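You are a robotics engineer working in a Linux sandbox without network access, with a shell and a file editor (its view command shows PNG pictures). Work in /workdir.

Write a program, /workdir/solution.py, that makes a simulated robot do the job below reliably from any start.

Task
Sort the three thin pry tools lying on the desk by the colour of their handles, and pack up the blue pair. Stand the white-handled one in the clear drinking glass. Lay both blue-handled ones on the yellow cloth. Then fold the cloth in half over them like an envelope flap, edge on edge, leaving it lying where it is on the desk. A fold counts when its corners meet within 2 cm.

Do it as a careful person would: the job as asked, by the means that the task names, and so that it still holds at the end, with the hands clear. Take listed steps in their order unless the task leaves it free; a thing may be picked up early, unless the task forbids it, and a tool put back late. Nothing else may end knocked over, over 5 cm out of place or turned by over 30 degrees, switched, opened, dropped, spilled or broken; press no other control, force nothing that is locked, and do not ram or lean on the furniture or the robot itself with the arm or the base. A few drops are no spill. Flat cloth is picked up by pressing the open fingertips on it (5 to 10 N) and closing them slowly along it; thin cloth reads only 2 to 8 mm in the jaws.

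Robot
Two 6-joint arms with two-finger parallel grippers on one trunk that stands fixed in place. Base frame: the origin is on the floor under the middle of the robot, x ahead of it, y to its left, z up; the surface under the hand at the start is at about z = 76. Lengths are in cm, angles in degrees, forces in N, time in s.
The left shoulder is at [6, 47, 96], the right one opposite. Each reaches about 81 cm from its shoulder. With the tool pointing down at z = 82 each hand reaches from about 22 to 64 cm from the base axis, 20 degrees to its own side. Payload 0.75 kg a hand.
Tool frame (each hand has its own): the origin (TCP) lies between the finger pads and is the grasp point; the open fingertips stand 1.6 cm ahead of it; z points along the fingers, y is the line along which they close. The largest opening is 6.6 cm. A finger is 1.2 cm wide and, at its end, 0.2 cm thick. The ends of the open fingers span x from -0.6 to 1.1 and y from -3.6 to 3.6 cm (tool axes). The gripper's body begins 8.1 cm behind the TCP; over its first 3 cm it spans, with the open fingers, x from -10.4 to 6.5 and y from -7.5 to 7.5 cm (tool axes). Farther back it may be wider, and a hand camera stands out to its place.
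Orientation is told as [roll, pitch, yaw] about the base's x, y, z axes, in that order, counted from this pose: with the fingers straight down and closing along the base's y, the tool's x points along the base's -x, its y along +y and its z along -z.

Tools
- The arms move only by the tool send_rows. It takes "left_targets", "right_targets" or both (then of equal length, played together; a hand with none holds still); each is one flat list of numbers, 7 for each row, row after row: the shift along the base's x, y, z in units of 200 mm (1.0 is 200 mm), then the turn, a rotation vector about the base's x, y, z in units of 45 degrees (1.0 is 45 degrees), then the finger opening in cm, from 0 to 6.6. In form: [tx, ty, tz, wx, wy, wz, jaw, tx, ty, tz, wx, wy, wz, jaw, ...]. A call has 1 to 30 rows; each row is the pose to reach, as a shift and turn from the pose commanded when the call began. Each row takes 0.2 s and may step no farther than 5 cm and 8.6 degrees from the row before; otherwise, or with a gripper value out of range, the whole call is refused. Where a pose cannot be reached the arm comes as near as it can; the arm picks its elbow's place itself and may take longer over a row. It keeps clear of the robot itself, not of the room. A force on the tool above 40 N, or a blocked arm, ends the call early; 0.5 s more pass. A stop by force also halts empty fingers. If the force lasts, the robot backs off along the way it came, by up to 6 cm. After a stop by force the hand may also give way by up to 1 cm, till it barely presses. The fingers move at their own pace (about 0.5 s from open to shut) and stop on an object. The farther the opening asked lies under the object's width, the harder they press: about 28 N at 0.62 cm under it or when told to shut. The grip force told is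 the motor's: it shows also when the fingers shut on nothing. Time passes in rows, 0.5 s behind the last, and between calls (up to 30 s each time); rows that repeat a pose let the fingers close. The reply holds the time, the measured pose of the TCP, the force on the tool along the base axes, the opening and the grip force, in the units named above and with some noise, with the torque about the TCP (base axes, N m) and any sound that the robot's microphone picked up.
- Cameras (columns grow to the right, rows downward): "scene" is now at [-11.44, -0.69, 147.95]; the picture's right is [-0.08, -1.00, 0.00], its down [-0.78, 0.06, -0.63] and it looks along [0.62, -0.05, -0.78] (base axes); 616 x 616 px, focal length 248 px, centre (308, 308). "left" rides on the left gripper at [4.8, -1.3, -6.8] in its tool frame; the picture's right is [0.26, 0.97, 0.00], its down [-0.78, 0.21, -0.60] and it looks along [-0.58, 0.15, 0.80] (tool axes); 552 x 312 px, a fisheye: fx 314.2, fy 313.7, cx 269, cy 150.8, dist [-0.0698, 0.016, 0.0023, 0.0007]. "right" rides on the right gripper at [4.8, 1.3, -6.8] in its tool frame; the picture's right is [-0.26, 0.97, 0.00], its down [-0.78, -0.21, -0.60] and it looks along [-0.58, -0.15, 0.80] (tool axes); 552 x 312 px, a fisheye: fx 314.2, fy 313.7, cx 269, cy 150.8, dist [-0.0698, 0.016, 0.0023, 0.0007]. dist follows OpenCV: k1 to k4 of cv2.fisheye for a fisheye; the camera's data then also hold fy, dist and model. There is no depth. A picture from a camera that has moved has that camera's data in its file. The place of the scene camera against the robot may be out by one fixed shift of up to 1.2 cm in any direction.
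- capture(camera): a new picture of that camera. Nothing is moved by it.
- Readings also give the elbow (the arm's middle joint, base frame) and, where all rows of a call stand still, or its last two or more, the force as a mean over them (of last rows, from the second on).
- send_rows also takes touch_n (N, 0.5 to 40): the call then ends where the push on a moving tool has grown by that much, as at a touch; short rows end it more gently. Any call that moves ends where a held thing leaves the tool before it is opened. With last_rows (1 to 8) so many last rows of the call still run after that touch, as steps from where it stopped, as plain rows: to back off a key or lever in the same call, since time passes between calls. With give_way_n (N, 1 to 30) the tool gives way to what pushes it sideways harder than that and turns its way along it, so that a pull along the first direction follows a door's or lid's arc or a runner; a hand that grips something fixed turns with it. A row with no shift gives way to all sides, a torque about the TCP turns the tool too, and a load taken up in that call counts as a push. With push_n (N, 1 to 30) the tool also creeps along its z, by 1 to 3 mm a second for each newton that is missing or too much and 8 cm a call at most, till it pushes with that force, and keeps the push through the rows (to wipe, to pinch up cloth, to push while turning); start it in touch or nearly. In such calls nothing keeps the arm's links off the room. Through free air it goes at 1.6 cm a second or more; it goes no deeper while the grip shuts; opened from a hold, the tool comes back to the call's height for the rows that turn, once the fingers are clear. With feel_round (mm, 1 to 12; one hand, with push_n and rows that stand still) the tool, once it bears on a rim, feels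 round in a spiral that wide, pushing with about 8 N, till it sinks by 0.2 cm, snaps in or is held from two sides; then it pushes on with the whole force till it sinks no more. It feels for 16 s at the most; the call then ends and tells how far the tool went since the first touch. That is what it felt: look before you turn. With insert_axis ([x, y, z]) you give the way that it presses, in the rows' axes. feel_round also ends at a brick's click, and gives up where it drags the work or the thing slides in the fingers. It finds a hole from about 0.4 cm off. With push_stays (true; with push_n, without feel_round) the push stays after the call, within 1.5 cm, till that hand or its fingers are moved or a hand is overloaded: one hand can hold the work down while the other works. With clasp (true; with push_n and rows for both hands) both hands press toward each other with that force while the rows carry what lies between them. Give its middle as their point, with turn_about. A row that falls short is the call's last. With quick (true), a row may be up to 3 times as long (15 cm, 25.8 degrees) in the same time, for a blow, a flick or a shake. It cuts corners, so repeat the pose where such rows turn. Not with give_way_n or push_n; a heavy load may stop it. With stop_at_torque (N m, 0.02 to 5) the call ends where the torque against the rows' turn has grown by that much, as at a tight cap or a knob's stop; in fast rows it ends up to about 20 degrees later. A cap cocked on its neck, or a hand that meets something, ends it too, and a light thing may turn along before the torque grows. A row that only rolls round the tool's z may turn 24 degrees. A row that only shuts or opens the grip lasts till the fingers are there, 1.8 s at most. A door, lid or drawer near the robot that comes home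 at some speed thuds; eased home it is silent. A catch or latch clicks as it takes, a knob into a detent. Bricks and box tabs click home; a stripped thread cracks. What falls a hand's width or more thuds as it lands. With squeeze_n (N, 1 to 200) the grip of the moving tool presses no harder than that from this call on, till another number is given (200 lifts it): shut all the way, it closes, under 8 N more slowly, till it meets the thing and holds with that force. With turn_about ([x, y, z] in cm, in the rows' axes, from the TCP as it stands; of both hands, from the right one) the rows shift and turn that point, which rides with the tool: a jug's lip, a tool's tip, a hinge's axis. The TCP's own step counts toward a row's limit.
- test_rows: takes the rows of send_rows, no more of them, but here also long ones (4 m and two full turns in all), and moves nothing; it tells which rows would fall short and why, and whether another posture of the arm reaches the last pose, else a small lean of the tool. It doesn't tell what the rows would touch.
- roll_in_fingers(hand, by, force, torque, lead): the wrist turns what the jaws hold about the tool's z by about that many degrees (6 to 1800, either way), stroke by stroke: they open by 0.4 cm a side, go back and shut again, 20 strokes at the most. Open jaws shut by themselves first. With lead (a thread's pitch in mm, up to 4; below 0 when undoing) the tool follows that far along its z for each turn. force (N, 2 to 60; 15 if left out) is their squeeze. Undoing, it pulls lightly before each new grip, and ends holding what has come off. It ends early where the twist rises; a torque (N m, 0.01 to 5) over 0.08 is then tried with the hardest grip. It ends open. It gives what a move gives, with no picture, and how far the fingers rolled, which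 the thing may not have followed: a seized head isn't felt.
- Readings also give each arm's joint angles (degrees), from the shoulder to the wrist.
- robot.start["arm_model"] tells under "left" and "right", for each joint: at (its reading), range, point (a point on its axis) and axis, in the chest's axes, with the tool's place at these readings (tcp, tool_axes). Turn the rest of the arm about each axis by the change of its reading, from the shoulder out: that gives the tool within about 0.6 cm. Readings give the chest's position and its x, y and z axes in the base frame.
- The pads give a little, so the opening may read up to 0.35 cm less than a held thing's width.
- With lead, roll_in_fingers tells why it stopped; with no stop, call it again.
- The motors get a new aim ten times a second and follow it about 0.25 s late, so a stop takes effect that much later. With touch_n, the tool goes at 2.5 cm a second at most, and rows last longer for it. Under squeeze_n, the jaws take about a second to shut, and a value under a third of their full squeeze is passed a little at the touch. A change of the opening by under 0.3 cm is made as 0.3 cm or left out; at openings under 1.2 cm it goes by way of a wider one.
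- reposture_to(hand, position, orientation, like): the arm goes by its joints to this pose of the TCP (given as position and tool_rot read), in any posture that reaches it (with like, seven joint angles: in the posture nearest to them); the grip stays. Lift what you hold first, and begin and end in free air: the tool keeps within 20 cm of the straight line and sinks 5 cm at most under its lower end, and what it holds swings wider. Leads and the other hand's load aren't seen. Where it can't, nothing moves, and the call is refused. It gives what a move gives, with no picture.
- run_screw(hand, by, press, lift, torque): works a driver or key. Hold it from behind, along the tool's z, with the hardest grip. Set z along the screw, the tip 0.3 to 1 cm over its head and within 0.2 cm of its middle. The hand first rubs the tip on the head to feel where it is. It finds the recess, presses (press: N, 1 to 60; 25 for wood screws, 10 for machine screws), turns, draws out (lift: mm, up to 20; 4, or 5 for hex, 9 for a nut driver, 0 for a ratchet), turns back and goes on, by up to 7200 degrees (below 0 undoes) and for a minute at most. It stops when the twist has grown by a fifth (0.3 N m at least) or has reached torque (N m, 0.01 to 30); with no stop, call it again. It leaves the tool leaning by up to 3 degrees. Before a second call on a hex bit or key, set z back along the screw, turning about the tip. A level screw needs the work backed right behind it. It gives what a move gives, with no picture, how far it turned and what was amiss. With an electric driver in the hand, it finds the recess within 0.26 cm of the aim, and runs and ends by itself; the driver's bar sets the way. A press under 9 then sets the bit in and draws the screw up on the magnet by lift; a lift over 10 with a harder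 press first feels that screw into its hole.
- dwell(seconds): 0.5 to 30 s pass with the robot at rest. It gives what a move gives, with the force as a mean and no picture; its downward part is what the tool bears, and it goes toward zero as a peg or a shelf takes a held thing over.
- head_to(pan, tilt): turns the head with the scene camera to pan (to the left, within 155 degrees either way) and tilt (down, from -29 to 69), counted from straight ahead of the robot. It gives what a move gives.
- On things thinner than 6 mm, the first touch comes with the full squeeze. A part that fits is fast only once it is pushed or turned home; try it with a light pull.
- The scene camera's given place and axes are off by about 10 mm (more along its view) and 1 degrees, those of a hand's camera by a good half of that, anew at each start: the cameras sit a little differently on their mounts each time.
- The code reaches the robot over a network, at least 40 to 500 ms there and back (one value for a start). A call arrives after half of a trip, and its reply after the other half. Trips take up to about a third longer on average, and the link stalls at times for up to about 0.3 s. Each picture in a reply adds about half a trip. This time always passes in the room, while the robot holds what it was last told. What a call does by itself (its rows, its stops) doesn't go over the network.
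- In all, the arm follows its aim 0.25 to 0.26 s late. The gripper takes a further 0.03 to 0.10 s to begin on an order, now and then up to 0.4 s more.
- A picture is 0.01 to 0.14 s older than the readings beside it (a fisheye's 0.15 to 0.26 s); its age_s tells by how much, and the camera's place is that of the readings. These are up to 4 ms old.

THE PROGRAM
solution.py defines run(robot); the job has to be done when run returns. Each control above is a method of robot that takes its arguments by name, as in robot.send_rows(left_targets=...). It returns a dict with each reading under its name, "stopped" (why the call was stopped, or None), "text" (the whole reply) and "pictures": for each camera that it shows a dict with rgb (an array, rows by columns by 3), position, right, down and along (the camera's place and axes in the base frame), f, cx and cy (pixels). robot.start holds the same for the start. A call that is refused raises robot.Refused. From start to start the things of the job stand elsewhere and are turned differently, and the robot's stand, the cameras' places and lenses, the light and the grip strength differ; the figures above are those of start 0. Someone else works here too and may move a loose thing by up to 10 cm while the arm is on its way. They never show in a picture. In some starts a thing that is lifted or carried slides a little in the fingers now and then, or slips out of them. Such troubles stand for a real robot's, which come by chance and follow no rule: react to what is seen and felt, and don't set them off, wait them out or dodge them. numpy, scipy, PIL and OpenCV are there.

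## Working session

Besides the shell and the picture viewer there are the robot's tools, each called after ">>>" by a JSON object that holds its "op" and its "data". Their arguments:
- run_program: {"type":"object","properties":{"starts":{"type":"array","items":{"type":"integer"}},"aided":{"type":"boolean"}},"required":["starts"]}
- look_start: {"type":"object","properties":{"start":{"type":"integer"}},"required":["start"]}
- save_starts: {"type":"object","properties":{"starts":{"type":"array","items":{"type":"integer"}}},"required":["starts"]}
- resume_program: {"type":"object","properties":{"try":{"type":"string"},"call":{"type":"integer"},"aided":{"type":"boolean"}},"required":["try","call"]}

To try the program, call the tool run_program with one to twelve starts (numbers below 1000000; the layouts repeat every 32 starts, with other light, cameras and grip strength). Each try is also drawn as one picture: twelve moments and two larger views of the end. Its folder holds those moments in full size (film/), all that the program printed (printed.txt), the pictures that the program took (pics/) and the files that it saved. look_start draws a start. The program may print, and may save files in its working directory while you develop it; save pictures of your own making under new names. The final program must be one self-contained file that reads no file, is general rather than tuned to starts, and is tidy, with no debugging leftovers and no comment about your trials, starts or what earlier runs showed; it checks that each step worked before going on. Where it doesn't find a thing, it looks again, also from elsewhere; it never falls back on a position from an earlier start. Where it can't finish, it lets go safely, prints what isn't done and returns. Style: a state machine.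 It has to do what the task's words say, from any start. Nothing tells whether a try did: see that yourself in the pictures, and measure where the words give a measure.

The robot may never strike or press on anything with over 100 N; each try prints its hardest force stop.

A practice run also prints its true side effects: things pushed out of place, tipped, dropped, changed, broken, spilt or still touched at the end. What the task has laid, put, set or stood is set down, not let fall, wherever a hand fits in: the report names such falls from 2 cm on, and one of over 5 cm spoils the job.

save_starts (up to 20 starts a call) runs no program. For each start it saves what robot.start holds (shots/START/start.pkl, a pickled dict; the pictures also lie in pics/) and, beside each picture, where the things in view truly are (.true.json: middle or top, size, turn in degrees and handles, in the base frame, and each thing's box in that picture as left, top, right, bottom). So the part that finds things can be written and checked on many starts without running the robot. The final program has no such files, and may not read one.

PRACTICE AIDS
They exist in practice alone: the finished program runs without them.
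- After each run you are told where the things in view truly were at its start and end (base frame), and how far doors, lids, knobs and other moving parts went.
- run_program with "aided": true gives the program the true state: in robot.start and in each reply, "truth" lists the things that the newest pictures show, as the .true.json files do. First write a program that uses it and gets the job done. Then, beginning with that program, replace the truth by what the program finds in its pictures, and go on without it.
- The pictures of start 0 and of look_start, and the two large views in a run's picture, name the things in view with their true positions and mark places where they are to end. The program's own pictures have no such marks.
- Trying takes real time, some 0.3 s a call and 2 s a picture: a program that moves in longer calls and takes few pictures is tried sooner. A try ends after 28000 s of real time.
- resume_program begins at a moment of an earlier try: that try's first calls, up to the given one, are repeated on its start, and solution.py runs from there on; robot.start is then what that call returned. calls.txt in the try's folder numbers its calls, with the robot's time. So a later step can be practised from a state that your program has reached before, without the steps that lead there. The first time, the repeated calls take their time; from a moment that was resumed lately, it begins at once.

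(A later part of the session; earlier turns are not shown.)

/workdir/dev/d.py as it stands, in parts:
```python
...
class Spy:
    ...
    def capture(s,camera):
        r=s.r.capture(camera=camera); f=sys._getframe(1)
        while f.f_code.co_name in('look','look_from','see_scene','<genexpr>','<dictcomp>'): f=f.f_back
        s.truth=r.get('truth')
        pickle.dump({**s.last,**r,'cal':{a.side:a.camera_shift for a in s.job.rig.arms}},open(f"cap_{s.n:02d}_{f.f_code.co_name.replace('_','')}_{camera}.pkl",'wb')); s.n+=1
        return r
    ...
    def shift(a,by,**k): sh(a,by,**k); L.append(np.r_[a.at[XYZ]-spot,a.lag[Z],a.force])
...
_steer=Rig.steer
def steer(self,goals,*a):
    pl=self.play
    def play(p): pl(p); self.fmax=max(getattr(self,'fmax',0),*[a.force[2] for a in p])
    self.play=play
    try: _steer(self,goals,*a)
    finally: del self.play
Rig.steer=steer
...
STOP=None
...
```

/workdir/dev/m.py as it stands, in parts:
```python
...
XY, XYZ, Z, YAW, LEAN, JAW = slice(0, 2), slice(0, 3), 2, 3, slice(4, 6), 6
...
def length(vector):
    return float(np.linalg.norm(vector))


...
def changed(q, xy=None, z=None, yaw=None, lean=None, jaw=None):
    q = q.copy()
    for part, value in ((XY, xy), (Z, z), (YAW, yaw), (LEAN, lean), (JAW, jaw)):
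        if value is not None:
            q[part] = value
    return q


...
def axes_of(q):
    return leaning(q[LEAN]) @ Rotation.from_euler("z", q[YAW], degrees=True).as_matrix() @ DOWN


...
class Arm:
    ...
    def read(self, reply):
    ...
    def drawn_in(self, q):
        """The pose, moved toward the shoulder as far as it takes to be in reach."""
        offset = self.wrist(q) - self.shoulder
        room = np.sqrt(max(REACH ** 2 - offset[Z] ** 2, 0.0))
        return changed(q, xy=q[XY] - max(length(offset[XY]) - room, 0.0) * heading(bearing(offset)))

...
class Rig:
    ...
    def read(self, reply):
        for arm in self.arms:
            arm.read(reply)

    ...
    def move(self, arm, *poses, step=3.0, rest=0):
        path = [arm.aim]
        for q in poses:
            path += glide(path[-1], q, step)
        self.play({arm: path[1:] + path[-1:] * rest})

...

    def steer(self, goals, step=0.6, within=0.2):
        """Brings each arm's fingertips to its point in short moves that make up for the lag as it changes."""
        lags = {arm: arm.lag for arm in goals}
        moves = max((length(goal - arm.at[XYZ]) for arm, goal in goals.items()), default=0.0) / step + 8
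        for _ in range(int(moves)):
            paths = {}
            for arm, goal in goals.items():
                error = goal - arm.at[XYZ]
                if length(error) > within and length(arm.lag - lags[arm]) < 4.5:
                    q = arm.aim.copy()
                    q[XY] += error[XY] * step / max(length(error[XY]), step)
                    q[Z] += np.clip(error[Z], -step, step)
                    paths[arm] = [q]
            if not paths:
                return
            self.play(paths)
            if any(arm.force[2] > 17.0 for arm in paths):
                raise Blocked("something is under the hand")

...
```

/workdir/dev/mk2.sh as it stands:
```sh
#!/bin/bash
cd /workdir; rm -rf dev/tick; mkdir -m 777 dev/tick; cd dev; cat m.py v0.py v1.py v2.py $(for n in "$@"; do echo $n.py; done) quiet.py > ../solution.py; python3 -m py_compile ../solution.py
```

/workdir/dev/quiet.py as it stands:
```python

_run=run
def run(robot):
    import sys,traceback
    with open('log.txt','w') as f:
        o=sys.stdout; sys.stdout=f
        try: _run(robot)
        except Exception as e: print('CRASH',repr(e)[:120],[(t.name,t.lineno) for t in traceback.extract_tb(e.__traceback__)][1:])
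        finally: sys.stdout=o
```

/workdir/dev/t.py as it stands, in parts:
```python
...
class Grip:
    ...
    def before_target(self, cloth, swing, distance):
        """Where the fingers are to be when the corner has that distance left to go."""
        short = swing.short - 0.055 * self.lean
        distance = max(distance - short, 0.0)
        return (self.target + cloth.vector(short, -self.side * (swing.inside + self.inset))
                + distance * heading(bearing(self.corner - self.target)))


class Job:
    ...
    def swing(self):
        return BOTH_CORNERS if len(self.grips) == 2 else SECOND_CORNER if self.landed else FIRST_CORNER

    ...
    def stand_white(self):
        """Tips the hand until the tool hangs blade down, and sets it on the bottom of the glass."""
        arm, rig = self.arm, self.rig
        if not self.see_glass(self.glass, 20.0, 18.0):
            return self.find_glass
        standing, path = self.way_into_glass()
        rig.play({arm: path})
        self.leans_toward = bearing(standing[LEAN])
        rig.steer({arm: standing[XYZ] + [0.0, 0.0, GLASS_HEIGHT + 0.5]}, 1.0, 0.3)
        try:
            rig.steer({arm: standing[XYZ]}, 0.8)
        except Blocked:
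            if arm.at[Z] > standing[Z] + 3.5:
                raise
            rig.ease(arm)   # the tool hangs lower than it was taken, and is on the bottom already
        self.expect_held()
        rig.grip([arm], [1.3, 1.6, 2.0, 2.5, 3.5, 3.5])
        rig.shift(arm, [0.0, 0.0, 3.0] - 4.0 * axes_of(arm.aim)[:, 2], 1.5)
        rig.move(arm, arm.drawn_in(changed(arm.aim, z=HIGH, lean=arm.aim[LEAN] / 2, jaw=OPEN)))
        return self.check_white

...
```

View /workdir/dev/a.png

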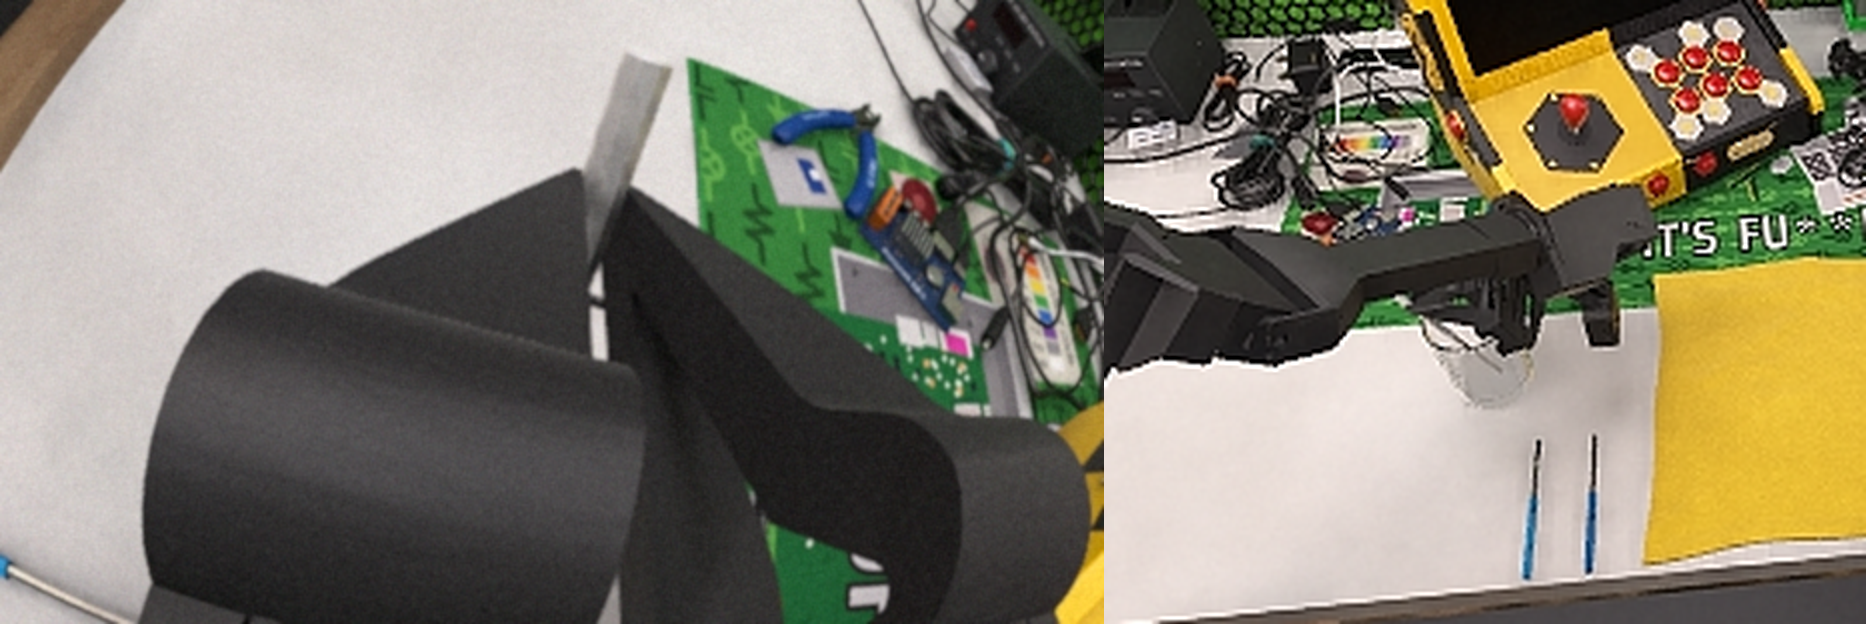

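```bash
cd /workdir; python3 - <<'P'
p='/workdir/dev/t.py'; s=open(p).read()
old="""        try:
            rig.steer({arm: standing[XYZ]}, 0.8)
        except Blocked:
"""
new="""        try:
            rig.steer({arm: standing[XYZ] + [0.0, 0.0, 1.6]}, 0.8, 0.3)
            rig.steer({arm: standing[XYZ]}, 0.35, give=0.7)
        except Blocked:
"""
assert old in s; s=s.replace(old,new)
old="""        rig.shift(arm, [0.0, 0.0, 3.0] - 4.0 * axes_of(arm.aim)[:, 2], 1.5)
"""
new="""        back = arm.aim[XYZ] - 4.0 * axes_of(arm.aim)[:, 2]
        rig.move(arm, arm.drawn_in(changed(arm.aim, xy=back[XY], z=back[Z] + 3.0)), step=1.5)
"""
assert old in s; s=s.replace(old,new)
s=s.replace("short = swing.short - 0.055 * self.lean","short = swing.short - 0.055 * self.lean - ASK * abs(self.askew)")
open(p,'w').write(s)
p='/workdir/dev/m.py'; s=open(p).read()
old='''    def steer(self, goals, step=0.6, within=0.2):
        """Brings each arm's fingertips to its point in short moves that make up for the lag as it changes."""
'''
new='''    def steer(self, goals, step=0.6, within=0.2, give=4.5):
        """Brings each arm's fingertips to its point in short moves that make up for the lag as it changes.

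        An arm that is held back by more than the give stays where it is.
        """
'''
assert old in s; s=s.replace(old,new)
s=s.replace("length(arm.lag - lags[arm]) < 4.5:","length(arm.lag - lags[arm]) < give:")
open(p,'w').write(s)
p='/workdir/dev/d.py'; s=open(p).read()
s=s.replace("def steer(self,goals,*a):","def steer(self,goals,*a,**k):").replace("try: _steer(self,goals,*a)\n    finally: del self.play","""try: _steer(self,goals,*a,**k)
    finally:
        del self.play
        if k:
            arm=next(iter(goals)); self.robot.capture(camera='scene'); T=[t for t in self.robot.truth or [] if 'pry' in t['name'] and t['tilt']<60]
            print('foot',T[0]['foot_top_z'][0] if T else '?',arm.at[XYZ]-goals[arm],arm.force,end=' ')""")
open(p,'w').write(s)
P
cat > dev/p.py <<'P'
ONLY_FOLD=False
ASK=0.025
PAR=[dict(STOP='check_white')]
PAR1=[dict(STOP='check_white')]
PARA=[dict(ASK=0.025),dict(ASK=0.04)]
P
grep -n "GLASS_FLOOR *[,=]\|GLASS_FLOOR =" dev/v*.py; bash dev/mk2.sh t d p; echo ok
```

```text
dev/v1.py:6:GLASS_RADIUS, GLASS_HEIGHT, GLASS_FLOOR = 3.85, 9.2, 1.2
ok
```

>>> {"op": "run_program", "data": {"starts": [597,629,661,725,757,789,605,509,508,637,523,530], "aided": true}}

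```text
start 597: the program ran to its end; ended at 375 s after 327 calls; force stops 0; side effects: none; picture: runs/052_start597/film.png
truly, at the start (base frame, cm): pry tool middle [30.3, 24.0, 76.4], turned -90.0 degrees; pry tool middle [30.3, 19.0, 76.4], turned -90.0 degrees; microfibre cloth middle [40.3, -7.3, 76.3], its own corners [[23.8, 9.7, 76.3], [23.5, -22.7, 76.4], [55.8, -23.5, 76.5], [56.0, 8.7, 76.7]], 100% lying open; pry tool middle [30.3, 14.0, 76.4], turned -90.0 degrees; right desk area top [40.2, -7.2, 76.0], turned -90.0 degrees; rinsing glass middle [49.1, 15.3, 80.6], turned -165.0 degrees; joystick middle [66.9, 14.8, 89.3], turned to -0.0 degrees (shut 0.0, open -12.0); coin button middle [67.9, 27.0, 87.5], slid to -0.0 (shut 0.0, open 0.3); start button middle [64.6, 7.4, 81.1], slid to -0.0 (shut 0.0, open 0.3); task lamp switch middle [54.6, -26.2, 78.8], slid to 0.0 (shut 0.0, open 0.7)
truly, at the end (base frame, cm): pry tool middle [50.0, 16.0, 82.6], turned -117.0 degrees; beaker top [49.1, 15.3, 77.2], turned -165.0 degrees; microfibre cloth middle [31.8, -6.5, 76.7], its own corners [[23.9, 9.5, 76.3], [24.6, -22.8, 76.5], [24.0, -21.4, 77.4], [24.0, 10.0, 77.8]], 51% lying open; right desk area top [40.2, -7.2, 76.0], turned -90.0 degrees; rinsing glass middle [49.1, 15.3, 80.6], turned -165.0 degrees; task lamp switch middle [54.6, -26.2, 78.8], slid to 0.0 (shut 0.0, open 0.7); joystick middle [66.9, 14.8, 89.3], turned to -0.0 degrees (shut 0.0, open -12.0); monitor power button middle [73.3, -39.6, 100.6], slid to -0.0 (shut 0.0, open 0.2); blue nippers middle [63.2, 45.8, 76.7], turned -129.0 degrees; circuit board middle [65.9, 39.8, 76.9], turned -38.0 degrees
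truly, parts that move: joystick turns from 0 (shut) to -12 (open) degrees: -0 at the start, -0 to -0 on the way, -0 at the end; coin button slides from 0 (shut) to 3 (open) mm: -0 at the start, -0 to -0 on the way, -0 at the end; start button slides from 0 (shut) to 3 (open) mm: -0 at the start, -0 to -0 on the way, -0 at the end; task lamp switch slides from 0 (shut) to 7 (open) mm: 0 at the start, 0 to 0 on the way, 0 at the end; nippers handle turns from 0 (shut) to 14 (open) degrees: -0 at the start, -0 to -0 on the way, -0 at the end; select button slides from 0 (shut) to 3 (open) mm: -0 at the start, -0 to -0 on the way, -0 at the end; b button slides from 0 (shut) to 3 (open) mm: -0 at the start, -0 to -0 on the way, -0 at the end; a button slides from 0 (shut) to 3 (open) mm: -0 at the start, -0 to -0 on the way, -0 at the end

start 629: the program ran to its end; ended at 342 s after 320 calls; force stops 0; side effects: none; picture: runs/052_start629/film.png
truly, at the start (base frame, cm): pry tool middle [30.3, 24.0, 76.4], turned -90.0 degrees; beaker top [49.1, 15.3, 77.2], turned -165.0 degrees; pry tool middle [30.3, 19.0, 76.4], turned -90.0 degrees; microfibre cloth middle [40.3, -7.3, 76.3], its own corners [[23.8, 9.7, 76.3], [23.5, -22.7, 76.4], [55.8, -23.5, 76.5], [56.0, 8.7, 76.7]], 100% lying open; pry tool middle [30.3, 14.0, 76.4], turned -90.0 degrees; right desk area top [40.2, -7.2, 76.0], turned -90.0 degrees; rinsing glass middle [49.1, 15.3, 80.6], turned -165.0 degrees; joystick middle [66.9, 14.8, 89.3], turned to -0.0 degrees (shut 0.0, open -12.0); coin button middle [67.9, 27.0, 87.5], slid to -0.0 (shut 0.0, open 0.3); start button middle [64.6, 7.4, 81.1], slid to -0.0 (shut 0.0, open 0.3); select button middle [67.5,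 2.4, 81.1], slid to -0.0 (shut 0.0, open 0.3); nippers handle middle [60.3, 46.7, 76.7], turned to -0.0 degrees (shut 0.0, open 14.0); b button middle [72.7, 3.9, 85.8], slid to -0.0 (shut 0.0, open 0.3); circuit board middle [65.9, 39.8, 76.9], turned -38.0 degrees; blue nippers middle [63.2, 45.8, 76.7], turned -129.0 degrees; a button middle [74.9, 0.8, 86.0], slid to -0.0 (shut 0.0, open 0.3)
truly, at the end (base frame, cm): pry tool middle [49.9, 16.1, 82.6], turned 148.0 degrees; beaker top [49.1, 15.3, 77.2], turned -165.0 degrees; microfibre cloth middle [32.4, -6.8, 76.7], its own corners [[24.2, 9.8, 76.3], [24.4, -22.6, 76.5], [24.8, -22.2, 77.4], [24.4, 9.2, 77.1]], 51% lying open; right desk area top [40.2, -7.2, 76.0], turned -90.0 degrees; rinsing glass middle [49.1, 15.3, 80.6], turned -165.0 degrees; task lamp switch middle [54.6, -26.2, 78.8], slid to 0.0 (shut 0.0, open 0.7); joystick middle [66.9, 14.8, 89.3], turned to -0.0 degrees (shut 0.0, open -12.0); monitor power button middle [73.3, -39.6, 100.6], slid to -0.0 (shut 0.0, open 0.2); wall lamp button middle [63.0, -61.2, 98.2], slid to -0.0 (shut 0.0, open 0.3); blue nippers middle [63.2, 45.8, 76.7], turned -129.0 degrees; circuit board middle [65.9, 39.8, 76.9], turned -38.0 degrees
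truly, parts that move: joystick turns from 0 (shut) to -12 (open) degrees: -0 at the start, -0 to -0 on the way, -0 at the end; coin button slides from 0 (shut) to 3 (open) mm: -0 at the start, -0 to -0 on the way, -0 at the end; start button slides from 0 (shut) to 3 (open) mm: -0 at the start, -0 to -0 on the way, -0 at the end; select button slides from 0 (shut) to 3 (open) mm: -0 at the start, -0 to -0 on the way, -0 at the end; nippers handle turns from 0 (shut) to 14 (open) degrees: -0 at the start, -0 to -0 on the way, -0 at the end; b button slides from 0 (shut) to 3 (open) mm: -0 at the start, -0 to -0 on the way, -0 at the end; a button slides from 0 (shut) to 3 (open) mm: -0 at the start, -0 to -0 on the way, -0 at the end; monitor power button slides from 0 (shut) to 2 (open) mm: -0 at the start, -0 to -0 on the way, -0 at the end

start 661: the program ran to its end; ended at 416 s after 344 calls; force stops 0; side effects: none; picture: runs/052_start661/film.png
truly, at the start (base frame, cm): pry tool middle [30.3, 24.0, 76.4], turned -90.0 degrees; pry tool middle [30.3, 19.0, 76.4], turned -90.0 degrees; microfibre cloth middle [40.3, -7.3, 76.3], its own corners [[23.8, 9.7, 76.3], [23.5, -22.7, 76.4], [55.8, -23.5, 76.5], [56.0, 8.8, 76.7]], 100% lying open; pry tool middle [30.3, 14.0, 76.4], turned -90.0 degrees; right desk area top [40.2, -7.2, 76.0], turned -90.0 degrees; rinsing glass middle [49.1, 15.3, 80.6], turned -165.0 degrees; joystick middle [66.9, 14.8, 89.3], turned to -0.0 degrees (shut 0.0, open -12.0); task lamp switch middle [54.6, -26.2, 78.8], slid to 0.0 (shut 0.0, open 0.7); coin button middle [67.9, 27.0, 87.5], slid to -0.0 (shut 0.0, open 0.3); start button middle [64.6, 7.4, 81.1], slid to -0.0 (shut 0.0, open 0.3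); select button middle [67.5, 2.5, 81.1], slid to -0.0 (shut 0.0, open 0.3); b button middle [72.7, 3.9, 85.8], slid to -0.0 (shut 0.0, open 0.3); arcade control panel middle [72.1, 8.9, 85.3], turned to -0.0 degrees (shut 0.0, open 75.0); a button middle [74.9, 0.8, 86.0], slid to -0.0 (shut 0.0, open 0.3); nippers handle middle [60.3, 46.7, 76.7], turned to -0.0 degrees (shut 0.0, open 14.0); r button middle [76.2, -2.8, 85.6], slid to -0.0 (shut 0.0, open 0.3)
truly, at the end (base frame, cm): pry tool middle [49.8, 16.3, 82.6], turned 118.0 degrees; beaker top [49.1, 15.3, 77.2], turned -165.0 degrees; microfibre cloth middle [31.9, -6.7, 76.7], its own corners [[23.8, 9.3, 76.3], [24.8, -23.0, 76.4], [24.0, -22.0, 77.3], [23.7, 9.9, 77.0]], 52% lying open; right desk area top [40.2, -7.2, 76.0], turned -90.0 degrees; rinsing glass middle [49.1, 15.3, 80.6], turned -165.0 degrees; task lamp switch middle [54.6, -26.2, 78.8], slid to 0.0 (shut 0.0, open 0.7); joystick middle [66.9, 14.8, 89.3], turned to -0.0 degrees (shut 0.0, open -12.0); wall lamp button middle [63.0, -61.1, 98.2], slid to -0.0 (shut 0.0, open 0.3); blue nippers middle [63.2, 45.8, 76.7], turned -129.0 degrees; circuit board middle [65.9, 39.8, 76.9], turned -38.0 degrees
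truly, parts that move: joystick turns from 0 (shut) to -12 (open) degrees: -0 at the start, -0 to -0 on the way, -0 at the end; task lamp switch slides from 0 (shut) to 7 (open) mm: 0 at the start, 0 to 0 on the way, 0 at the end; coin button slides from 0 (shut) to 3 (open) mm: -0 at the start, -0 to -0 on the way, -0 at the end; start button slides from 0 (shut) to 3 (open) mm: -0 at the start, -0 to -0 on the way, -0 at the end; select button slides from 0 (shut) to 3 (open) mm: -0 at the start, -0 to -0 on the way, -0 at the end; b button slides from 0 (shut) to 3 (open) mm: -0 at the start, -0 to -0 on the way, -0 at the end; arcade control panel turns from 0 (shut) to 75 (open) degrees: -0 at the start, -0 to -0 on the way, -0 at the end; a button slides from 0 (shut) to 3 (open) mm: -0 at the start, -0 to -0 on the way, -0 at the end

start 725: the program ran to its end; ended at 381 s after 325 calls; force stops 0; side effects: none; picture: runs/052_start725/film.png
truly, at the start (base frame, cm): pry tool middle [30.3, 24.0, 76.4], turned -90.0 degrees; pry tool middle [30.3, 19.0, 76.4], turned -90.0 degrees; microfibre cloth middle [40.3, -7.3, 76.3], its own corners [[23.8, 9.7, 76.3], [23.5, -22.7, 76.4], [55.8, -23.5, 76.5], [56.0, 8.8, 76.7]], 100% lying open; pry tool middle [30.3, 14.0, 76.4], turned -90.0 degrees; right desk area top [40.2, -7.2, 76.0], turned -90.0 degrees; coin button middle [67.9, 27.0, 87.5], slid to -0.0 (shut 0.0, open 0.3); rinsing glass middle [49.1, 15.3, 80.6], turned -165.0 degrees; joystick middle [66.9, 14.8, 89.3], turned to -0.0 degrees (shut 0.0, open -12.0); screen link lead middle [78.6, 31.4, 98.8]; nippers handle middle [60.3, 46.7, 76.7], turned to -0.0 degrees (shut 0.0, open 14.0); blue nippers middle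 [63.2, 45.8, 76.7], turned -129.0 degrees; circuit board middle [65.9, 39.8, 76.9], turned -38.0 degrees; video plug middle [69.1, 42.5, 76.8], turned -38.0 degrees; board power plug middle [70.2, 41.0, 76.7], turned -38.0 degrees; barrel plug middle [71.9, 36.7, 76.7], turned -139.0 degrees; arcade control panel middle [72.1, 8.9, 85.3], turned to -0.0 degrees (shut 0.0, open 75.0)
truly, at the end (base frame, cm): pry tool middle [49.8, 16.4, 82.6], turned 119.0 degrees; beaker top [49.1, 15.3, 77.2], turned -165.0 degrees; microfibre cloth middle [32.1, -6.7, 76.7], its own corners [[24.1, 9.6, 76.3], [24.6, -22.7, 76.5], [24.8, -22.2, 77.4], [24.0, 9.3, 77.8]], 51% lying open; right desk area top [40.2, -7.2, 76.0], turned -90.0 degrees; rinsing glass middle [49.1, 15.3, 80.6], turned -165.0 degrees; task lamp switch middle [54.6, -26.2, 78.8], slid to 0.0 (shut 0.0, open 0.7); joystick middle [66.9, 14.8, 89.3], turned to -0.0 degrees (shut 0.0, open -12.0); monitor power button middle [73.3, -39.6, 100.6], slid to -0.0 (shut 0.0, open 0.2); wall lamp button middle [63.0, -61.1, 98.2], slid to -0.0 (shut 0.0, open 0.3); blue nippers middle [63.2, 45.8, 76.7], turned -129.0 degrees; circuit board middle [65.9, 39.8, 76.9], turned -38.0 degrees
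truly, parts that move: coin button slides from 0 (shut) to 3 (open) mm: -0 at the start, -0 to -0 on the way, -0 at the end; joystick turns from 0 (shut) to -12 (open) degrees: -0 at the start, -0 to -0 on the way, -0 at the end; nippers handle turns from 0 (shut) to 14 (open) degrees: -0 at the start, -0 to -0 on the way, -0 at the end; arcade control panel turns from 0 (shut) to 75 (open) degrees: -0 at the start, -0 to -0 on the way, -0 at the end; task lamp switch slides from 0 (shut) to 7 (open) mm: 0 at the start, 0 to 0 on the way, 0 at the end; wall lamp button slides from 0 (shut) to 3 (open) mm: -0 at the start, -0 to -0 on the way, -0 at the end; select button slides from 0 (shut) to 3 (open) mm: -0 at the start, -0 to -0 on the way, -0 at the end; b button slides from 0 (shut) to 3 (open) mm: -0 at the start, -0 to -0 on the way, -0 at the end

start 757: the program ran to its end; ended at 391 s after 300 calls; force stops 0; side effects: none; picture: runs/052_start757/film.png
truly, at the start (base frame, cm): pry tool middle [30.3, 24.0, 76.4], turned -90.0 degrees; beaker top [49.1, 15.3, 77.2], turned -165.0 degrees; pry tool middle [30.3, 19.0, 76.4], turned -90.0 degrees; microfibre cloth middle [40.3, -7.3, 76.3], its own corners [[23.8, 9.7, 76.3], [23.5, -22.7, 76.4], [55.8, -23.5, 76.5], [56.0, 8.7, 76.7]], 100% lying open; pry tool middle [30.3, 14.0, 76.4], turned -90.0 degrees; right desk area top [40.2, -7.2, 76.0], turned -90.0 degrees; rinsing glass middle [49.1, 15.3, 80.6], turned -165.0 degrees; coin button middle [67.9, 27.0, 87.5], slid to -0.0 (shut 0.0, open 0.3); joystick middle [66.9, 14.8, 89.3], turned to -0.0 degrees (shut 0.0, open -12.0); nippers handle middle [60.3, 46.7, 76.7], turned to -0.0 degrees (shut 0.0, open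 14.0); blue nippers middle [63.2, 45.8, 76.7], turned -129.0 degrees; circuit board middle [65.9, 39.8, 76.9], turned -38.0 degrees; screen link lead middle [78.6, 31.4, 98.8]; video plug middle [69.1, 42.5, 76.8], turned -38.0 degrees; board power plug middle [70.2, 40.9, 76.7], turned -38.0 degrees; barrel plug middle [71.9, 36.7, 76.7], turned -139.0 degrees
truly, at the end (base frame, cm): pry tool middle [49.8, 16.3, 82.6], turned 152.0 degrees; beaker top [49.1, 15.3, 77.2], turned -166.0 degrees; microfibre cloth middle [31.8, -6.5, 76.7], its own corners [[22.3, 8.8, 76.3], [25.8, -23.2, 76.4], [25.0, -22.4, 77.2], [22.4, 9.1, 77.6]], 52% lying open; right desk area top [40.2, -7.2, 76.0], turned -90.0 degrees; rinsing glass middle [49.1, 15.3, 80.6], turned -166.0 degrees; task lamp switch middle [54.6, -26.2, 78.8], slid to 0.0 (shut 0.0, open 0.7); joystick middle [66.9, 14.8, 89.3], turned to -0.0 degrees (shut 0.0, open -12.0); monitor power button middle [73.3, -39.6, 100.6], slid to -0.0 (shut 0.0, open 0.2); circuit board middle [65.9, 39.8, 76.9], turned -38.0 degrees
truly, parts that move: coin button slides from 0 (shut) to 3 (open) mm: -0 at the start, -0 to -0 on the way, -0 at the end; joystick turns from 0 (shut) to -12 (open) degrees: -0 at the start, -0 to -0 on the way, -0 at the end; nippers handle turns from 0 (shut) to 14 (open) degrees: -0 at the start, -0 to -0 on the way, -0 at the end; monitor power button slides from 0 (shut) to 2 (open) mm: -0 at the start, -0 to -0 on the way, -0 at the end; wall lamp button slides from 0 (shut) to 3 (open) mm: -0 at the start, -0 to -0 on the way, -0 at the end; select button slides from 0 (shut) to 3 (open) mm: -0 at the start, -0 to -0 on the way, -0 at the end; b button slides from 0 (shut) to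 3 (open) mm: -0 at the start, -0 to -0 on the way, -0 at the end; a button slides from 0 (shut) to 3 (open) mm: -0 at the start, -0 to -0 on the way, -0 at the end

start 789: the program ran to its end; ended at 373 s after 315 calls; force stops 0; side effects: none; picture: runs/052_start789/film.png
truly, at the start (base frame, cm): pry tool middle [30.3, 24.0, 76.4], turned -90.0 degrees; beaker top [49.1, 15.3, 77.2], turned -165.0 degrees; pry tool middle [30.3, 19.0, 76.4], turned -90.0 degrees; microfibre cloth middle [40.3, -7.3, 76.3], its own corners [[23.8, 9.7, 76.3], [23.5, -22.7, 76.4], [55.8, -23.5, 76.5], [56.0, 8.7, 76.7]], 100% lying open; pry tool middle [30.3, 14.0, 76.4], turned -90.0 degrees; right desk area top [40.2, -7.2, 76.0], turned -90.0 degrees; rinsing glass middle [49.1, 15.3, 80.6], turned -165.0 degrees; start button middle [64.6, 7.4, 81.1], slid to -0.0 (shut 0.0, open 0.3); select button middle [67.5, 2.4, 81.1], slid to -0.0 (shut 0.0, open 0.3); joystick middle [66.9, 14.8, 89.3], turned to -0.0 degrees (shut 0.0, open -12.0); b button middle [72.7, 3.9, 85.8], slid to -0.0 (shut 0.0, open 0.3); arcade control panel middle [72.1, 8.9, 85.3], turned to -0.0 degrees (shut 0.0, open 75.0); a button middle [74.9, 0.8, 86.0], slid to -0.0 (shut 0.0, open 0.3); r button middle [76.2, -2.8, 85.6], slid to -0.0 (shut 0.0, open 0.3); y button middle [75.7, 5.8, 87.4], slid to -0.0 (shut 0.0, open 0.3); coin button middle [67.9, 27.0, 87.5], slid to -0.0 (shut 0.0, open 0.3)
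truly, at the end (base frame, cm): pry tool middle [49.8, 16.4, 82.6], turned 116.0 degrees; beaker top [49.1, 15.3, 77.2], turned -165.0 degrees; microfibre cloth middle [32.1, -6.6, 76.7], its own corners [[23.6, 9.3, 76.3], [25.0, -22.9, 76.4], [24.9, -22.1, 77.4], [23.6, 9.8, 77.0]], 52% lying open; right desk area top [40.2, -7.2, 76.0], turned -90.0 degrees; rinsing glass middle [49.1, 15.3, 80.6], turned -165.0 degrees; task lamp switch middle [54.6, -26.2, 78.8], slid to 0.0 (shut 0.0, open 0.7); joystick middle [66.9, 14.8, 89.3], turned to -0.0 degrees (shut 0.0, open -12.0); monitor power button middle [73.3, -39.6, 100.6], slid to -0.0 (shut 0.0, open 0.2); wall lamp button middle [63.0, -61.2, 98.2], slid to -0.0 (shut 0.0, open 0.3); blue nippers middle [63.2, 45.8, 76.7], turned -129.0 degrees; circuit board middle [65.9, 39.8, 76.9], turned -38.0 degrees
truly, parts that move: start button slides from 0 (shut) to 3 (open) mm: -0 at the start, -0 to -0 on the way, -0 at the end; select button slides from 0 (shut) to 3 (open) mm: -0 at the start, -0 to -0 on the way, -0 at the end; joystick turns from 0 (shut) to -12 (open) degrees: -0 at the start, -0 to -0 on the way, -0 at the end; b button slides from 0 (shut) to 3 (open) mm: -0 at the start, -0 to -0 on the way, -0 at the end; arcade control panel turns from 0 (shut) to 75 (open) degrees: -0 at the start, -0 to -0 on the way, -0 at the end; a button slides from 0 (shut) to 3 (open) mm: -0 at the start, -0 to -0 on the way, -0 at the end; r button slides from 0 (shut) to 3 (open) mm: -0 at the start, -0 to -0 on the way, -0 at the end; y button slides from 0 (shut) to 3 (open) mm: -0 at the start, -0 to -0 on the way, -0 at the end

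start 605: the program ran to its end; ended at 102 s after 87 calls; force stops 0; side effects: none; picture: runs/052_start605/film.png
truly, at the start (base frame, cm): pry tool middle [30.3, 24.0, 76.4], turned -90.0 degrees; beaker top [44.7, 23.9, 77.2], turned 164.0 degrees; pry tool middle [30.3, 19.0, 76.4], turned -90.0 degrees; microfibre cloth middle [40.3, -7.3, 76.3], its own corners [[23.8, 9.7, 76.3], [23.5, -22.7, 76.4], [55.8, -23.5, 76.5], [56.0, 8.8, 76.7]], 100% lying open; pry tool middle [30.3, 14.0, 76.4], turned -90.0 degrees; right desk area top [40.2, -7.2, 76.0], turned -90.0 degrees; rinsing glass middle [44.7, 23.9, 80.6], turned 164.0 degrees; coin button middle [67.9, 27.0, 87.5], slid to -0.0 (shut 0.0, open 0.3); joystick middle [66.9, 14.8, 89.3], turned to -0.0 degrees (shut 0.0, open -12.0); screen link lead middle [78.6, 31.4, 98.8]; nippers handle middle [60.3, 46.7, 76.7], turned to -0.0 degrees (shut 0.0, open 14.0); blue nippers middle [63.2, 45.8, 76.7], turned -129.0 degrees; circuit board middle [65.9, 39.8, 76.9], turned -38.0 degrees; video plug middle [69.1, 42.5, 76.8], turned -38.0 degrees; task lamp switch middle [54.6, -26.2, 78.8], slid to 0.0 (shut 0.0, open 0.7); board power plug middle [70.2, 41.0, 76.7], turned -38.0 degrees
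truly, at the end (base frame, cm): pry tool middle [44.9, 25.0, 82.6], turned 171.0 degrees; beaker top [44.7, 23.9, 77.2], turned 164.0 degrees; pry tool middle [30.3, 19.0, 76.4], turned -90.0 degrees; microfibre cloth middle [40.3, -7.3, 76.3], its own corners [[23.8, 9.7, 76.3], [23.5, -22.7, 76.4], [55.8, -23.5, 76.5], [56.0, 8.8, 76.7]], 100% lying open; pry tool middle [30.3, 14.0, 76.4], turned -90.0 degrees; right desk area top [40.2, -7.2, 76.0], turned -90.0 degrees; rinsing glass middle [44.7, 23.9, 80.6], turned 164.0 degrees; task lamp switch middle [54.6, -26.2, 78.8], slid to 0.0 (shut 0.0, open 0.7); joystick middle [66.9, 14.8, 89.3], turned to -0.0 degrees (shut 0.0, open -12.0); nippers handle middle [60.3, 46.7, 76.7], turned to -0.0 degrees (shut 0.0, open 14.0); monitor power button middle [73.3, -39.6, 100.6], slid to -0.0 (shut 0.0, open 0.2); blue nippers middle [63.2, 45.8, 76.7], turned -129.0 degrees; circuit board middle [65.9, 39.8, 76.9], turned -38.0 degrees
truly, parts that move: coin button slides from 0 (shut) to 3 (open) mm: -0 at the start, -0 to -0 on the way, -0 at the end; joystick turns from 0 (shut) to -12 (open) degrees: -0 at the start, -0 to -0 on the way, -0 at the end; nippers handle turns from 0 (shut) to 14 (open) degrees: -0 at the start, -0 to -0 on the way, -0 at the end; task lamp switch slides from 0 (shut) to 7 (open) mm: 0 at the start, 0 to 0 on the way, 0 at the end; start button slides from 0 (shut) to 3 (open) mm: -0 at the start, -0 to -0 on the way, -0 at the end; select button slides from 0 (shut) to 3 (open) mm: -0 at the start, -0 to -0 on the way, -0 at the end; b button slides from 0 (shut) to 3 (open) mm: -0 at the start, -0 to -0 on the way, -0 at the end; a button slides from 0 (shut) to 3 (open) mm: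 -0 at the start, -0 to -0 on the way, -0 at the end

start 509: the program ran to its end; ended at 138 s after 90 calls; force stops 0; side effects: none; picture: runs/052_start509/film.png
truly, at the start (base frame, cm): pry tool middle [30.3, 24.0, 76.4], turned -90.0 degrees; beaker top [44.7, 23.9, 77.2], turned 164.0 degrees; pry tool middle [30.3, 19.0, 76.4], turned -90.0 degrees; microfibre cloth middle [40.3, -7.3, 76.3], its own corners [[23.8, 9.7, 76.3], [23.5, -22.7, 76.4], [55.8, -23.5, 76.5], [56.0, 8.8, 76.7]], 100% lying open; pry tool middle [30.3, 14.0, 76.4], turned -90.0 degrees; right desk area top [40.2, -7.2, 76.0], turned -90.0 degrees; rinsing glass middle [44.7, 23.9, 80.6], turned 164.0 degrees; joystick middle [66.9, 14.8, 89.3], turned to -0.0 degrees (shut 0.0, open -12.0); coin button middle [67.9, 27.0, 87.5], slid to -0.0 (shut 0.0, open 0.3); start button middle [64.6, 7.4, 81.1], slid to -0.0 (shut 0.0, open 0.3); task lamp switch middle [54.6, -26.2, 78.8], slid to 0.0 (shut 0.0, open 0.7)
truly, at the end (base frame, cm): pry tool middle [44.9, 25.1, 82.6], turned -157.0 degrees; beaker top [44.7, 23.9, 77.2], turned 164.0 degrees; pry tool middle [30.3, 19.0, 76.4], turned -90.0 degrees; microfibre cloth middle [40.3, -7.3, 76.3], its own corners [[23.8, 9.7, 76.3], [23.5, -22.7, 76.4], [55.8, -23.5, 76.5], [56.0, 8.8, 76.7]], 100% lying open; pry tool middle [30.3, 14.0, 76.4], turned -90.0 degrees; right desk area top [40.2, -7.2, 76.0], turned -90.0 degrees; rinsing glass middle [44.7, 23.9, 80.6], turned 164.0 degrees; task lamp switch middle [54.6, -26.2, 78.8], slid to 0.0 (shut 0.0, open 0.7); joystick middle [66.9, 14.8, 89.3], turned to -0.0 degrees (shut 0.0, open -12.0); nippers handle middle [60.3, 46.7, 76.7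], turned to -0.0 degrees (shut 0.0, open 14.0); monitor power button middle [73.3, -39.6, 100.6], slid to -0.0 (shut 0.0, open 0.2); blue nippers middle [63.2, 45.8, 76.7], turned -129.0 degrees; circuit board middle [65.9, 39.8, 76.9], turned -38.0 degrees
truly, parts that move: joystick turns from 0 (shut) to -12 (open) degrees: -0 at the start, -0 to -0 on the way, -0 at the end; coin button slides from 0 (shut) to 3 (open) mm: -0 at the start, -0 to -0 on the way, -0 at the end; start button slides from 0 (shut) to 3 (open) mm: -0 at the start, -0 to -0 on the way, -0 at the end; task lamp switch slides from 0 (shut) to 7 (open) mm: 0 at the start, 0 to 0 on the way, 0 at the end; nippers handle turns from 0 (shut) to 14 (open) degrees: -0 at the start, -0 to -0 on the way, -0 at the end; select button slides from 0 (shut) to 3 (open) mm: -0 at the start, -0 to -0 on the way, -0 at the end; b button slides from 0 (shut) to 3 (open) mm: -0 at the start, -0 to -0 on the way, -0 at the end; a button slides from 0 (shut) to 3 (open) mm: -0 at the start, -0 to -0 on the way, -0 at the end

start 508: the program ran to its end; ended at 184 s after 126 calls; force stops 0; side effects: none; picture: runs/052_start508/film.png
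truly, at the start (base frame, cm): pry tool middle [30.3, 24.0, 76.4], turned -90.0 degrees; pry tool middle [30.3, 19.0, 76.4], turned -90.0 degrees; microfibre cloth middle [40.3, -7.3, 76.3], its own corners [[23.8, 9.7, 76.3], [23.5, -22.7, 76.4], [55.8, -23.5, 76.5], [56.0, 8.8, 76.7]], 100% lying open; pry tool middle [30.3, 14.0, 76.4], turned -90.0 degrees; right desk area top [40.2, -7.2, 76.0], turned -90.0 degrees; rinsing glass middle [48.1, 23.3, 80.6], turned 142.0 degrees; joystick middle [66.9, 14.8, 89.3], turned to -0.0 degrees (shut 0.0, open -12.0); coin button middle [67.9, 27.0, 87.5], slid to -0.0 (shut 0.0, open 0.3); start button middle [64.6, 7.4, 81.1], slid to -0.0 (shut 0.0, open 0.3)
truly, at the end (base frame, cm): pry tool middle [47.6, 24.9, 82.8], turned -72.0 degrees; beaker top [48.1, 23.3, 77.2], turned 142.0 degrees; pry tool middle [30.3, 19.0, 76.4], turned -90.0 degrees; microfibre cloth middle [40.3, -7.3, 76.3], its own corners [[23.8, 9.7, 76.3], [23.5, -22.7, 76.4], [55.8, -23.5, 76.5], [56.0, 8.8, 76.7]], 100% lying open; pry tool middle [30.3, 14.0, 76.4], turned -90.0 degrees; right desk area top [40.2, -7.2, 76.0], turned -90.0 degrees; rinsing glass middle [48.1, 23.3, 80.6], turned 142.0 degrees; task lamp switch middle [54.6, -26.2, 78.8], slid to 0.0 (shut 0.0, open 0.7); joystick middle [66.9, 14.8, 89.3], turned to -0.0 degrees (shut 0.0, open -12.0); monitor power button middle [73.3, -39.6, 100.6], slid to -0.0 (shut 0.0, open 0.2); nippers handle middle [60.3, 46.7, 76.7], turned to -0.0 degrees (shut 0.0, open 14.0); blue nippers middle [63.2, 45.8, 76.7], turned -129.0 degrees; circuit board middle [65.9, 39.8, 76.9], turned -38.0 degrees
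truly, parts that move: joystick turns from 0 (shut) to -12 (open) degrees: -0 at the start, -0 to -0 on the way, -0 at the end; coin button slides from 0 (shut) to 3 (open) mm: -0 at the start, -0 to -0 on the way, -0 at the end; start button slides from 0 (shut) to 3 (open) mm: -0 at the start, -0 to -0 on the way, -0 at the end; nippers handle turns from 0 (shut) to 14 (open) degrees: -0 at the start, -0 to -0 on the way, -0 at the end; select button slides from 0 (shut) to 3 (open) mm: -0 at the start, -0 to -0 on the way, -0 at the end; b button slides from 0 (shut) to 3 (open) mm: -0 at the start, -0 to -0 on the way, -0 at the end; a button slides from 0 (shut) to 3 (open) mm: -0 at the start, -0 to -0 on the way, -0 at the end; r button slides from 0 (shut) to 3 (open) mm: -0 at the start, -0 to -0 on the way, -0 at the end

start 637: the program ran to its end; ended at 137 s after 89 calls; force stops 0; side effects: none; picture: runs/052_start637/film.png
truly, at the start (base frame, cm): pry tool middle [30.3, 24.0, 76.4], turned -90.0 degrees; beaker top [44.7, 23.9, 77.2], turned 164.0 degrees; pry tool middle [30.3, 19.0, 76.4], turned -90.0 degrees; microfibre cloth middle [40.3, -7.3, 76.3], its own corners [[23.8, 9.7, 76.3], [23.5, -22.7, 76.4], [55.8, -23.5, 76.5], [56.0, 8.8, 76.7]], 100% lying open; pry tool middle [30.3, 14.0, 76.4], turned -90.0 degrees; right desk area top [40.2, -7.2, 76.0], turned -90.0 degrees; rinsing glass middle [44.7, 23.9, 80.6], turned 164.0 degrees; coin button middle [67.9, 27.0, 87.5], slid to -0.0 (shut 0.0, open 0.3); joystick middle [66.9, 14.8, 89.3], turned to -0.0 degrees (shut 0.0, open -12.0); nippers handle middle [60.3, 46.7, 76.7], turned to -0.0 degrees (shut 0.0, open 14.0); blue nippers middle [63.2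, 45.8, 76.7], turned -129.0 degrees; circuit board middle [65.9, 39.8, 76.9], turned -38.0 degrees; start button middle [64.6, 7.4, 81.1], slid to -0.0 (shut 0.0, open 0.3); task lamp switch middle [54.6, -26.2, 78.8], slid to 0.0 (shut 0.0, open 0.7); screen link lead middle [78.6, 31.4, 98.8]
truly, at the end (base frame, cm): pry tool middle [45.0, 25.1, 82.6], turned -156.0 degrees; beaker top [44.7, 23.9, 77.2], turned 164.0 degrees; pry tool middle [30.3, 19.0, 76.4], turned -90.0 degrees; microfibre cloth middle [40.3, -7.3, 76.3], its own corners [[23.8, 9.7, 76.3], [23.5, -22.7, 76.4], [55.8, -23.5, 76.5], [56.0, 8.8, 76.7]], 100% lying open; pry tool middle [30.3, 14.0, 76.4], turned -90.0 degrees; right desk area top [40.2, -7.2, 76.0], turned -90.0 degrees; rinsing glass middle [44.7, 23.9, 80.6], turned 164.0 degrees; task lamp switch middle [54.6, -26.2, 78.8], slid to 0.0 (shut 0.0, open 0.7); joystick middle [66.9, 14.8, 89.3], turned to -0.0 degrees (shut 0.0, open -12.0); nippers handle middle [60.3, 46.7, 76.7], turned to -0.0 degrees (shut 0.0, open 14.0); monitor power button middle [73.3, -39.6, 100.6], slid to -0.0 (shut 0.0, open 0.2); blue nippers middle [63.2, 45.8, 76.7], turned -129.0 degrees; circuit board middle [65.9, 39.8, 76.9], turned -38.0 degrees
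truly, parts that move: coin button slides from 0 (shut) to 3 (open) mm: -0 at the start, -0 to -0 on the way, -0 at the end; joystick turns from 0 (shut) to -12 (open) degrees: -0 at the start, -0 to -0 on the way, -0 at the end; nippers handle turns from 0 (shut) to 14 (open) degrees: -0 at the start, -0 to -0 on the way, -0 at the end; start button slides from 0 (shut) to 3 (open) mm: -0 at the start, -0 to -0 on the way, -0 at the end; task lamp switch slides from 0 (shut) to 7 (open) mm: 0 at the start, 0 to 0 on the way, 0 at the end; wall lamp button slides from 0 (shut) to 3 (open) mm: -0 at the start, -0 to -0 on the way, -0 at the end; select button slides from 0 (shut) to 3 (open) mm: -0 at the start, -0 to -0 on the way, -0 at the end; b button slides from 0 (shut) to 3 (open) mm: -0 at the start, -0 to -0 on the way, -0 at the end

start 523: the program ran to its end; ended at 116 s after 86 calls; force stops 0; side effects: none; picture: runs/052_start523/film.png
truly, at the start (base frame, cm): pry tool middle [59.6, -32.7, 76.4], turned -135.0 degrees; beaker top [64.8, -51.4, 77.2], turned 140.0 degrees; pry tool middle [56.0, -36.2, 76.4], turned -135.0 degrees; microfibre cloth middle [44.5, -61.9, 76.3], its own corners [[44.8, -38.3, 76.3], [21.8, -61.0, 76.4], [44.1, -84.4, 76.5], [67.0, -61.7, 76.7]], 100% lying open; pry tool middle [52.5, -39.8, 76.4], turned -135.0 degrees; right desk area top [44.5, -61.8, 76.0], turned -135.0 degrees; rinsing glass middle [64.8, -51.4, 80.6], turned 140.0 degrees; task lamp switch middle [41.3, -85.4, 78.8], slid to 0.0 (shut 0.0, open 0.7)
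truly, at the end (base frame, cm): pry tool middle [66.0, -51.2, 82.6], turned 113.0 degrees; beaker top [64.8, -51.4, 77.2], turned 140.0 degrees; pry tool middle [56.0, -36.2, 76.4], turned -135.0 degrees; microfibre cloth middle [44.5, -61.9, 76.3], its own corners [[44.8, -38.3, 76.3], [21.8, -61.0, 76.4], [44.1, -84.4, 76.5], [67.0, -61.7, 76.7]], 100% lying open; pry tool middle [52.5, -39.8, 76.4], turned -135.0 degrees; right desk area top [44.5, -61.8, 76.0], turned -135.0 degrees
truly, parts that move: task lamp switch slides from 0 (shut) to 7 (open) mm: 0 at the start, 0 to 0 on the way, 0 at the end; start button slides from 0 (shut) to 3 (open) mm: -0 at the start, -0 to -0 on the way, -0 at the end; select button slides from 0 (shut) to 3 (open) mm: -0 at the start, -0 to -0 on the way, -0 at the end; b button slides from 0 (shut) to 3 (open) mm: -0 at the start, -0 to -0 on the way, -0 at the end; joystick turns from 0 (shut) to -12 (open) degrees: -0 at the start, -0 to -0 on the way, -0 at the end; a button slides from 0 (shut) to 3 (open) mm: -0 at the start, -0 to -0 on the way, -0 at the end; arcade control panel turns from 0 (shut) to 75 (open) degrees: -0 at the start, -0 to -0 on the way, -0 at the end; r button slides from 0 (shut) to 3 (open) mm: -0 at the start, -0 to -0 on the way, -0 at the end

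start 530: the program ran to its end; ended at 121 s after 88 calls; force stops 0; side effects: none; picture: runs/052_start530/film.png
truly, at the start (base frame, cm): pry tool middle [59.6, -32.7, 76.4], turned -135.0 degrees; beaker top [64.9, -49.8, 77.2], turned 30.0 degrees; pry tool middle [56.0, -36.2, 76.4], turned -135.0 degrees; microfibre cloth middle [44.5, -61.9, 76.3], its own corners [[44.8, -38.3, 76.3], [21.8, -61.0, 76.4], [44.1, -84.4, 76.5], [67.0, -61.7, 76.7]], 100% lying open; pry tool middle [52.5, -39.8, 76.4], turned -135.0 degrees; right desk area top [44.5, -61.8, 76.0], turned -135.0 degrees; rinsing glass middle [64.9, -49.8, 80.6], turned 30.0 degrees
truly, at the end (base frame, cm): pry tool middle [65.2, -48.6, 82.6], turned 40.0 degrees; beaker top [64.9, -49.8, 77.2], turned 30.0 degrees; pry tool middle [56.0, -36.2, 76.4], turned -135.0 degrees; microfibre cloth middle [44.5, -61.9, 76.3], its own corners [[44.8, -38.3, 76.3], [21.8, -61.0, 76.4], [44.1, -84.4, 76.5], [67.0, -61.7, 76.7]], 100% lying open; pry tool middle [52.5, -39.8, 76.4], turned -135.0 degrees; right desk area top [44.5, -61.8, 76.0], turned -135.0 degrees; rinsing glass middle [64.9, -49.8, 80.6], turned 30.0 degrees
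truly, parts that move: start button slides from 0 (shut) to 3 (open) mm: -0 at the start, -0 to -0 on the way, -0 at the end; joystick turns from 0 (shut) to -12 (open) degrees: -0 at the start, -0 to -0 on the way, -0 at the end; arcade control panel turns from 0 (shut) to 75 (open) degrees: -0 at the start, -0 to -0 on the way, -0 at the end; y button slides from 0 (shut) to 3 (open) mm: -0 at the start, -0 to -0 on the way, -0 at the end; select button slides from 0 (shut) to 3 (open) mm: -0 at the start, -0 to -0 on the way, -0 at the end; b button slides from 0 (shut) to 3 (open) mm: -0 at the start, -0 to -0 on the way, -0 at the end; a button slides from 0 (shut) to 3 (open) mm: -0 at the start, -0 to -0 on the way, -0 at the end; r button slides from 0 (shut) to 3 (open) mm: -0 at the start, -0 to -0 on the way, -0 at the end
```

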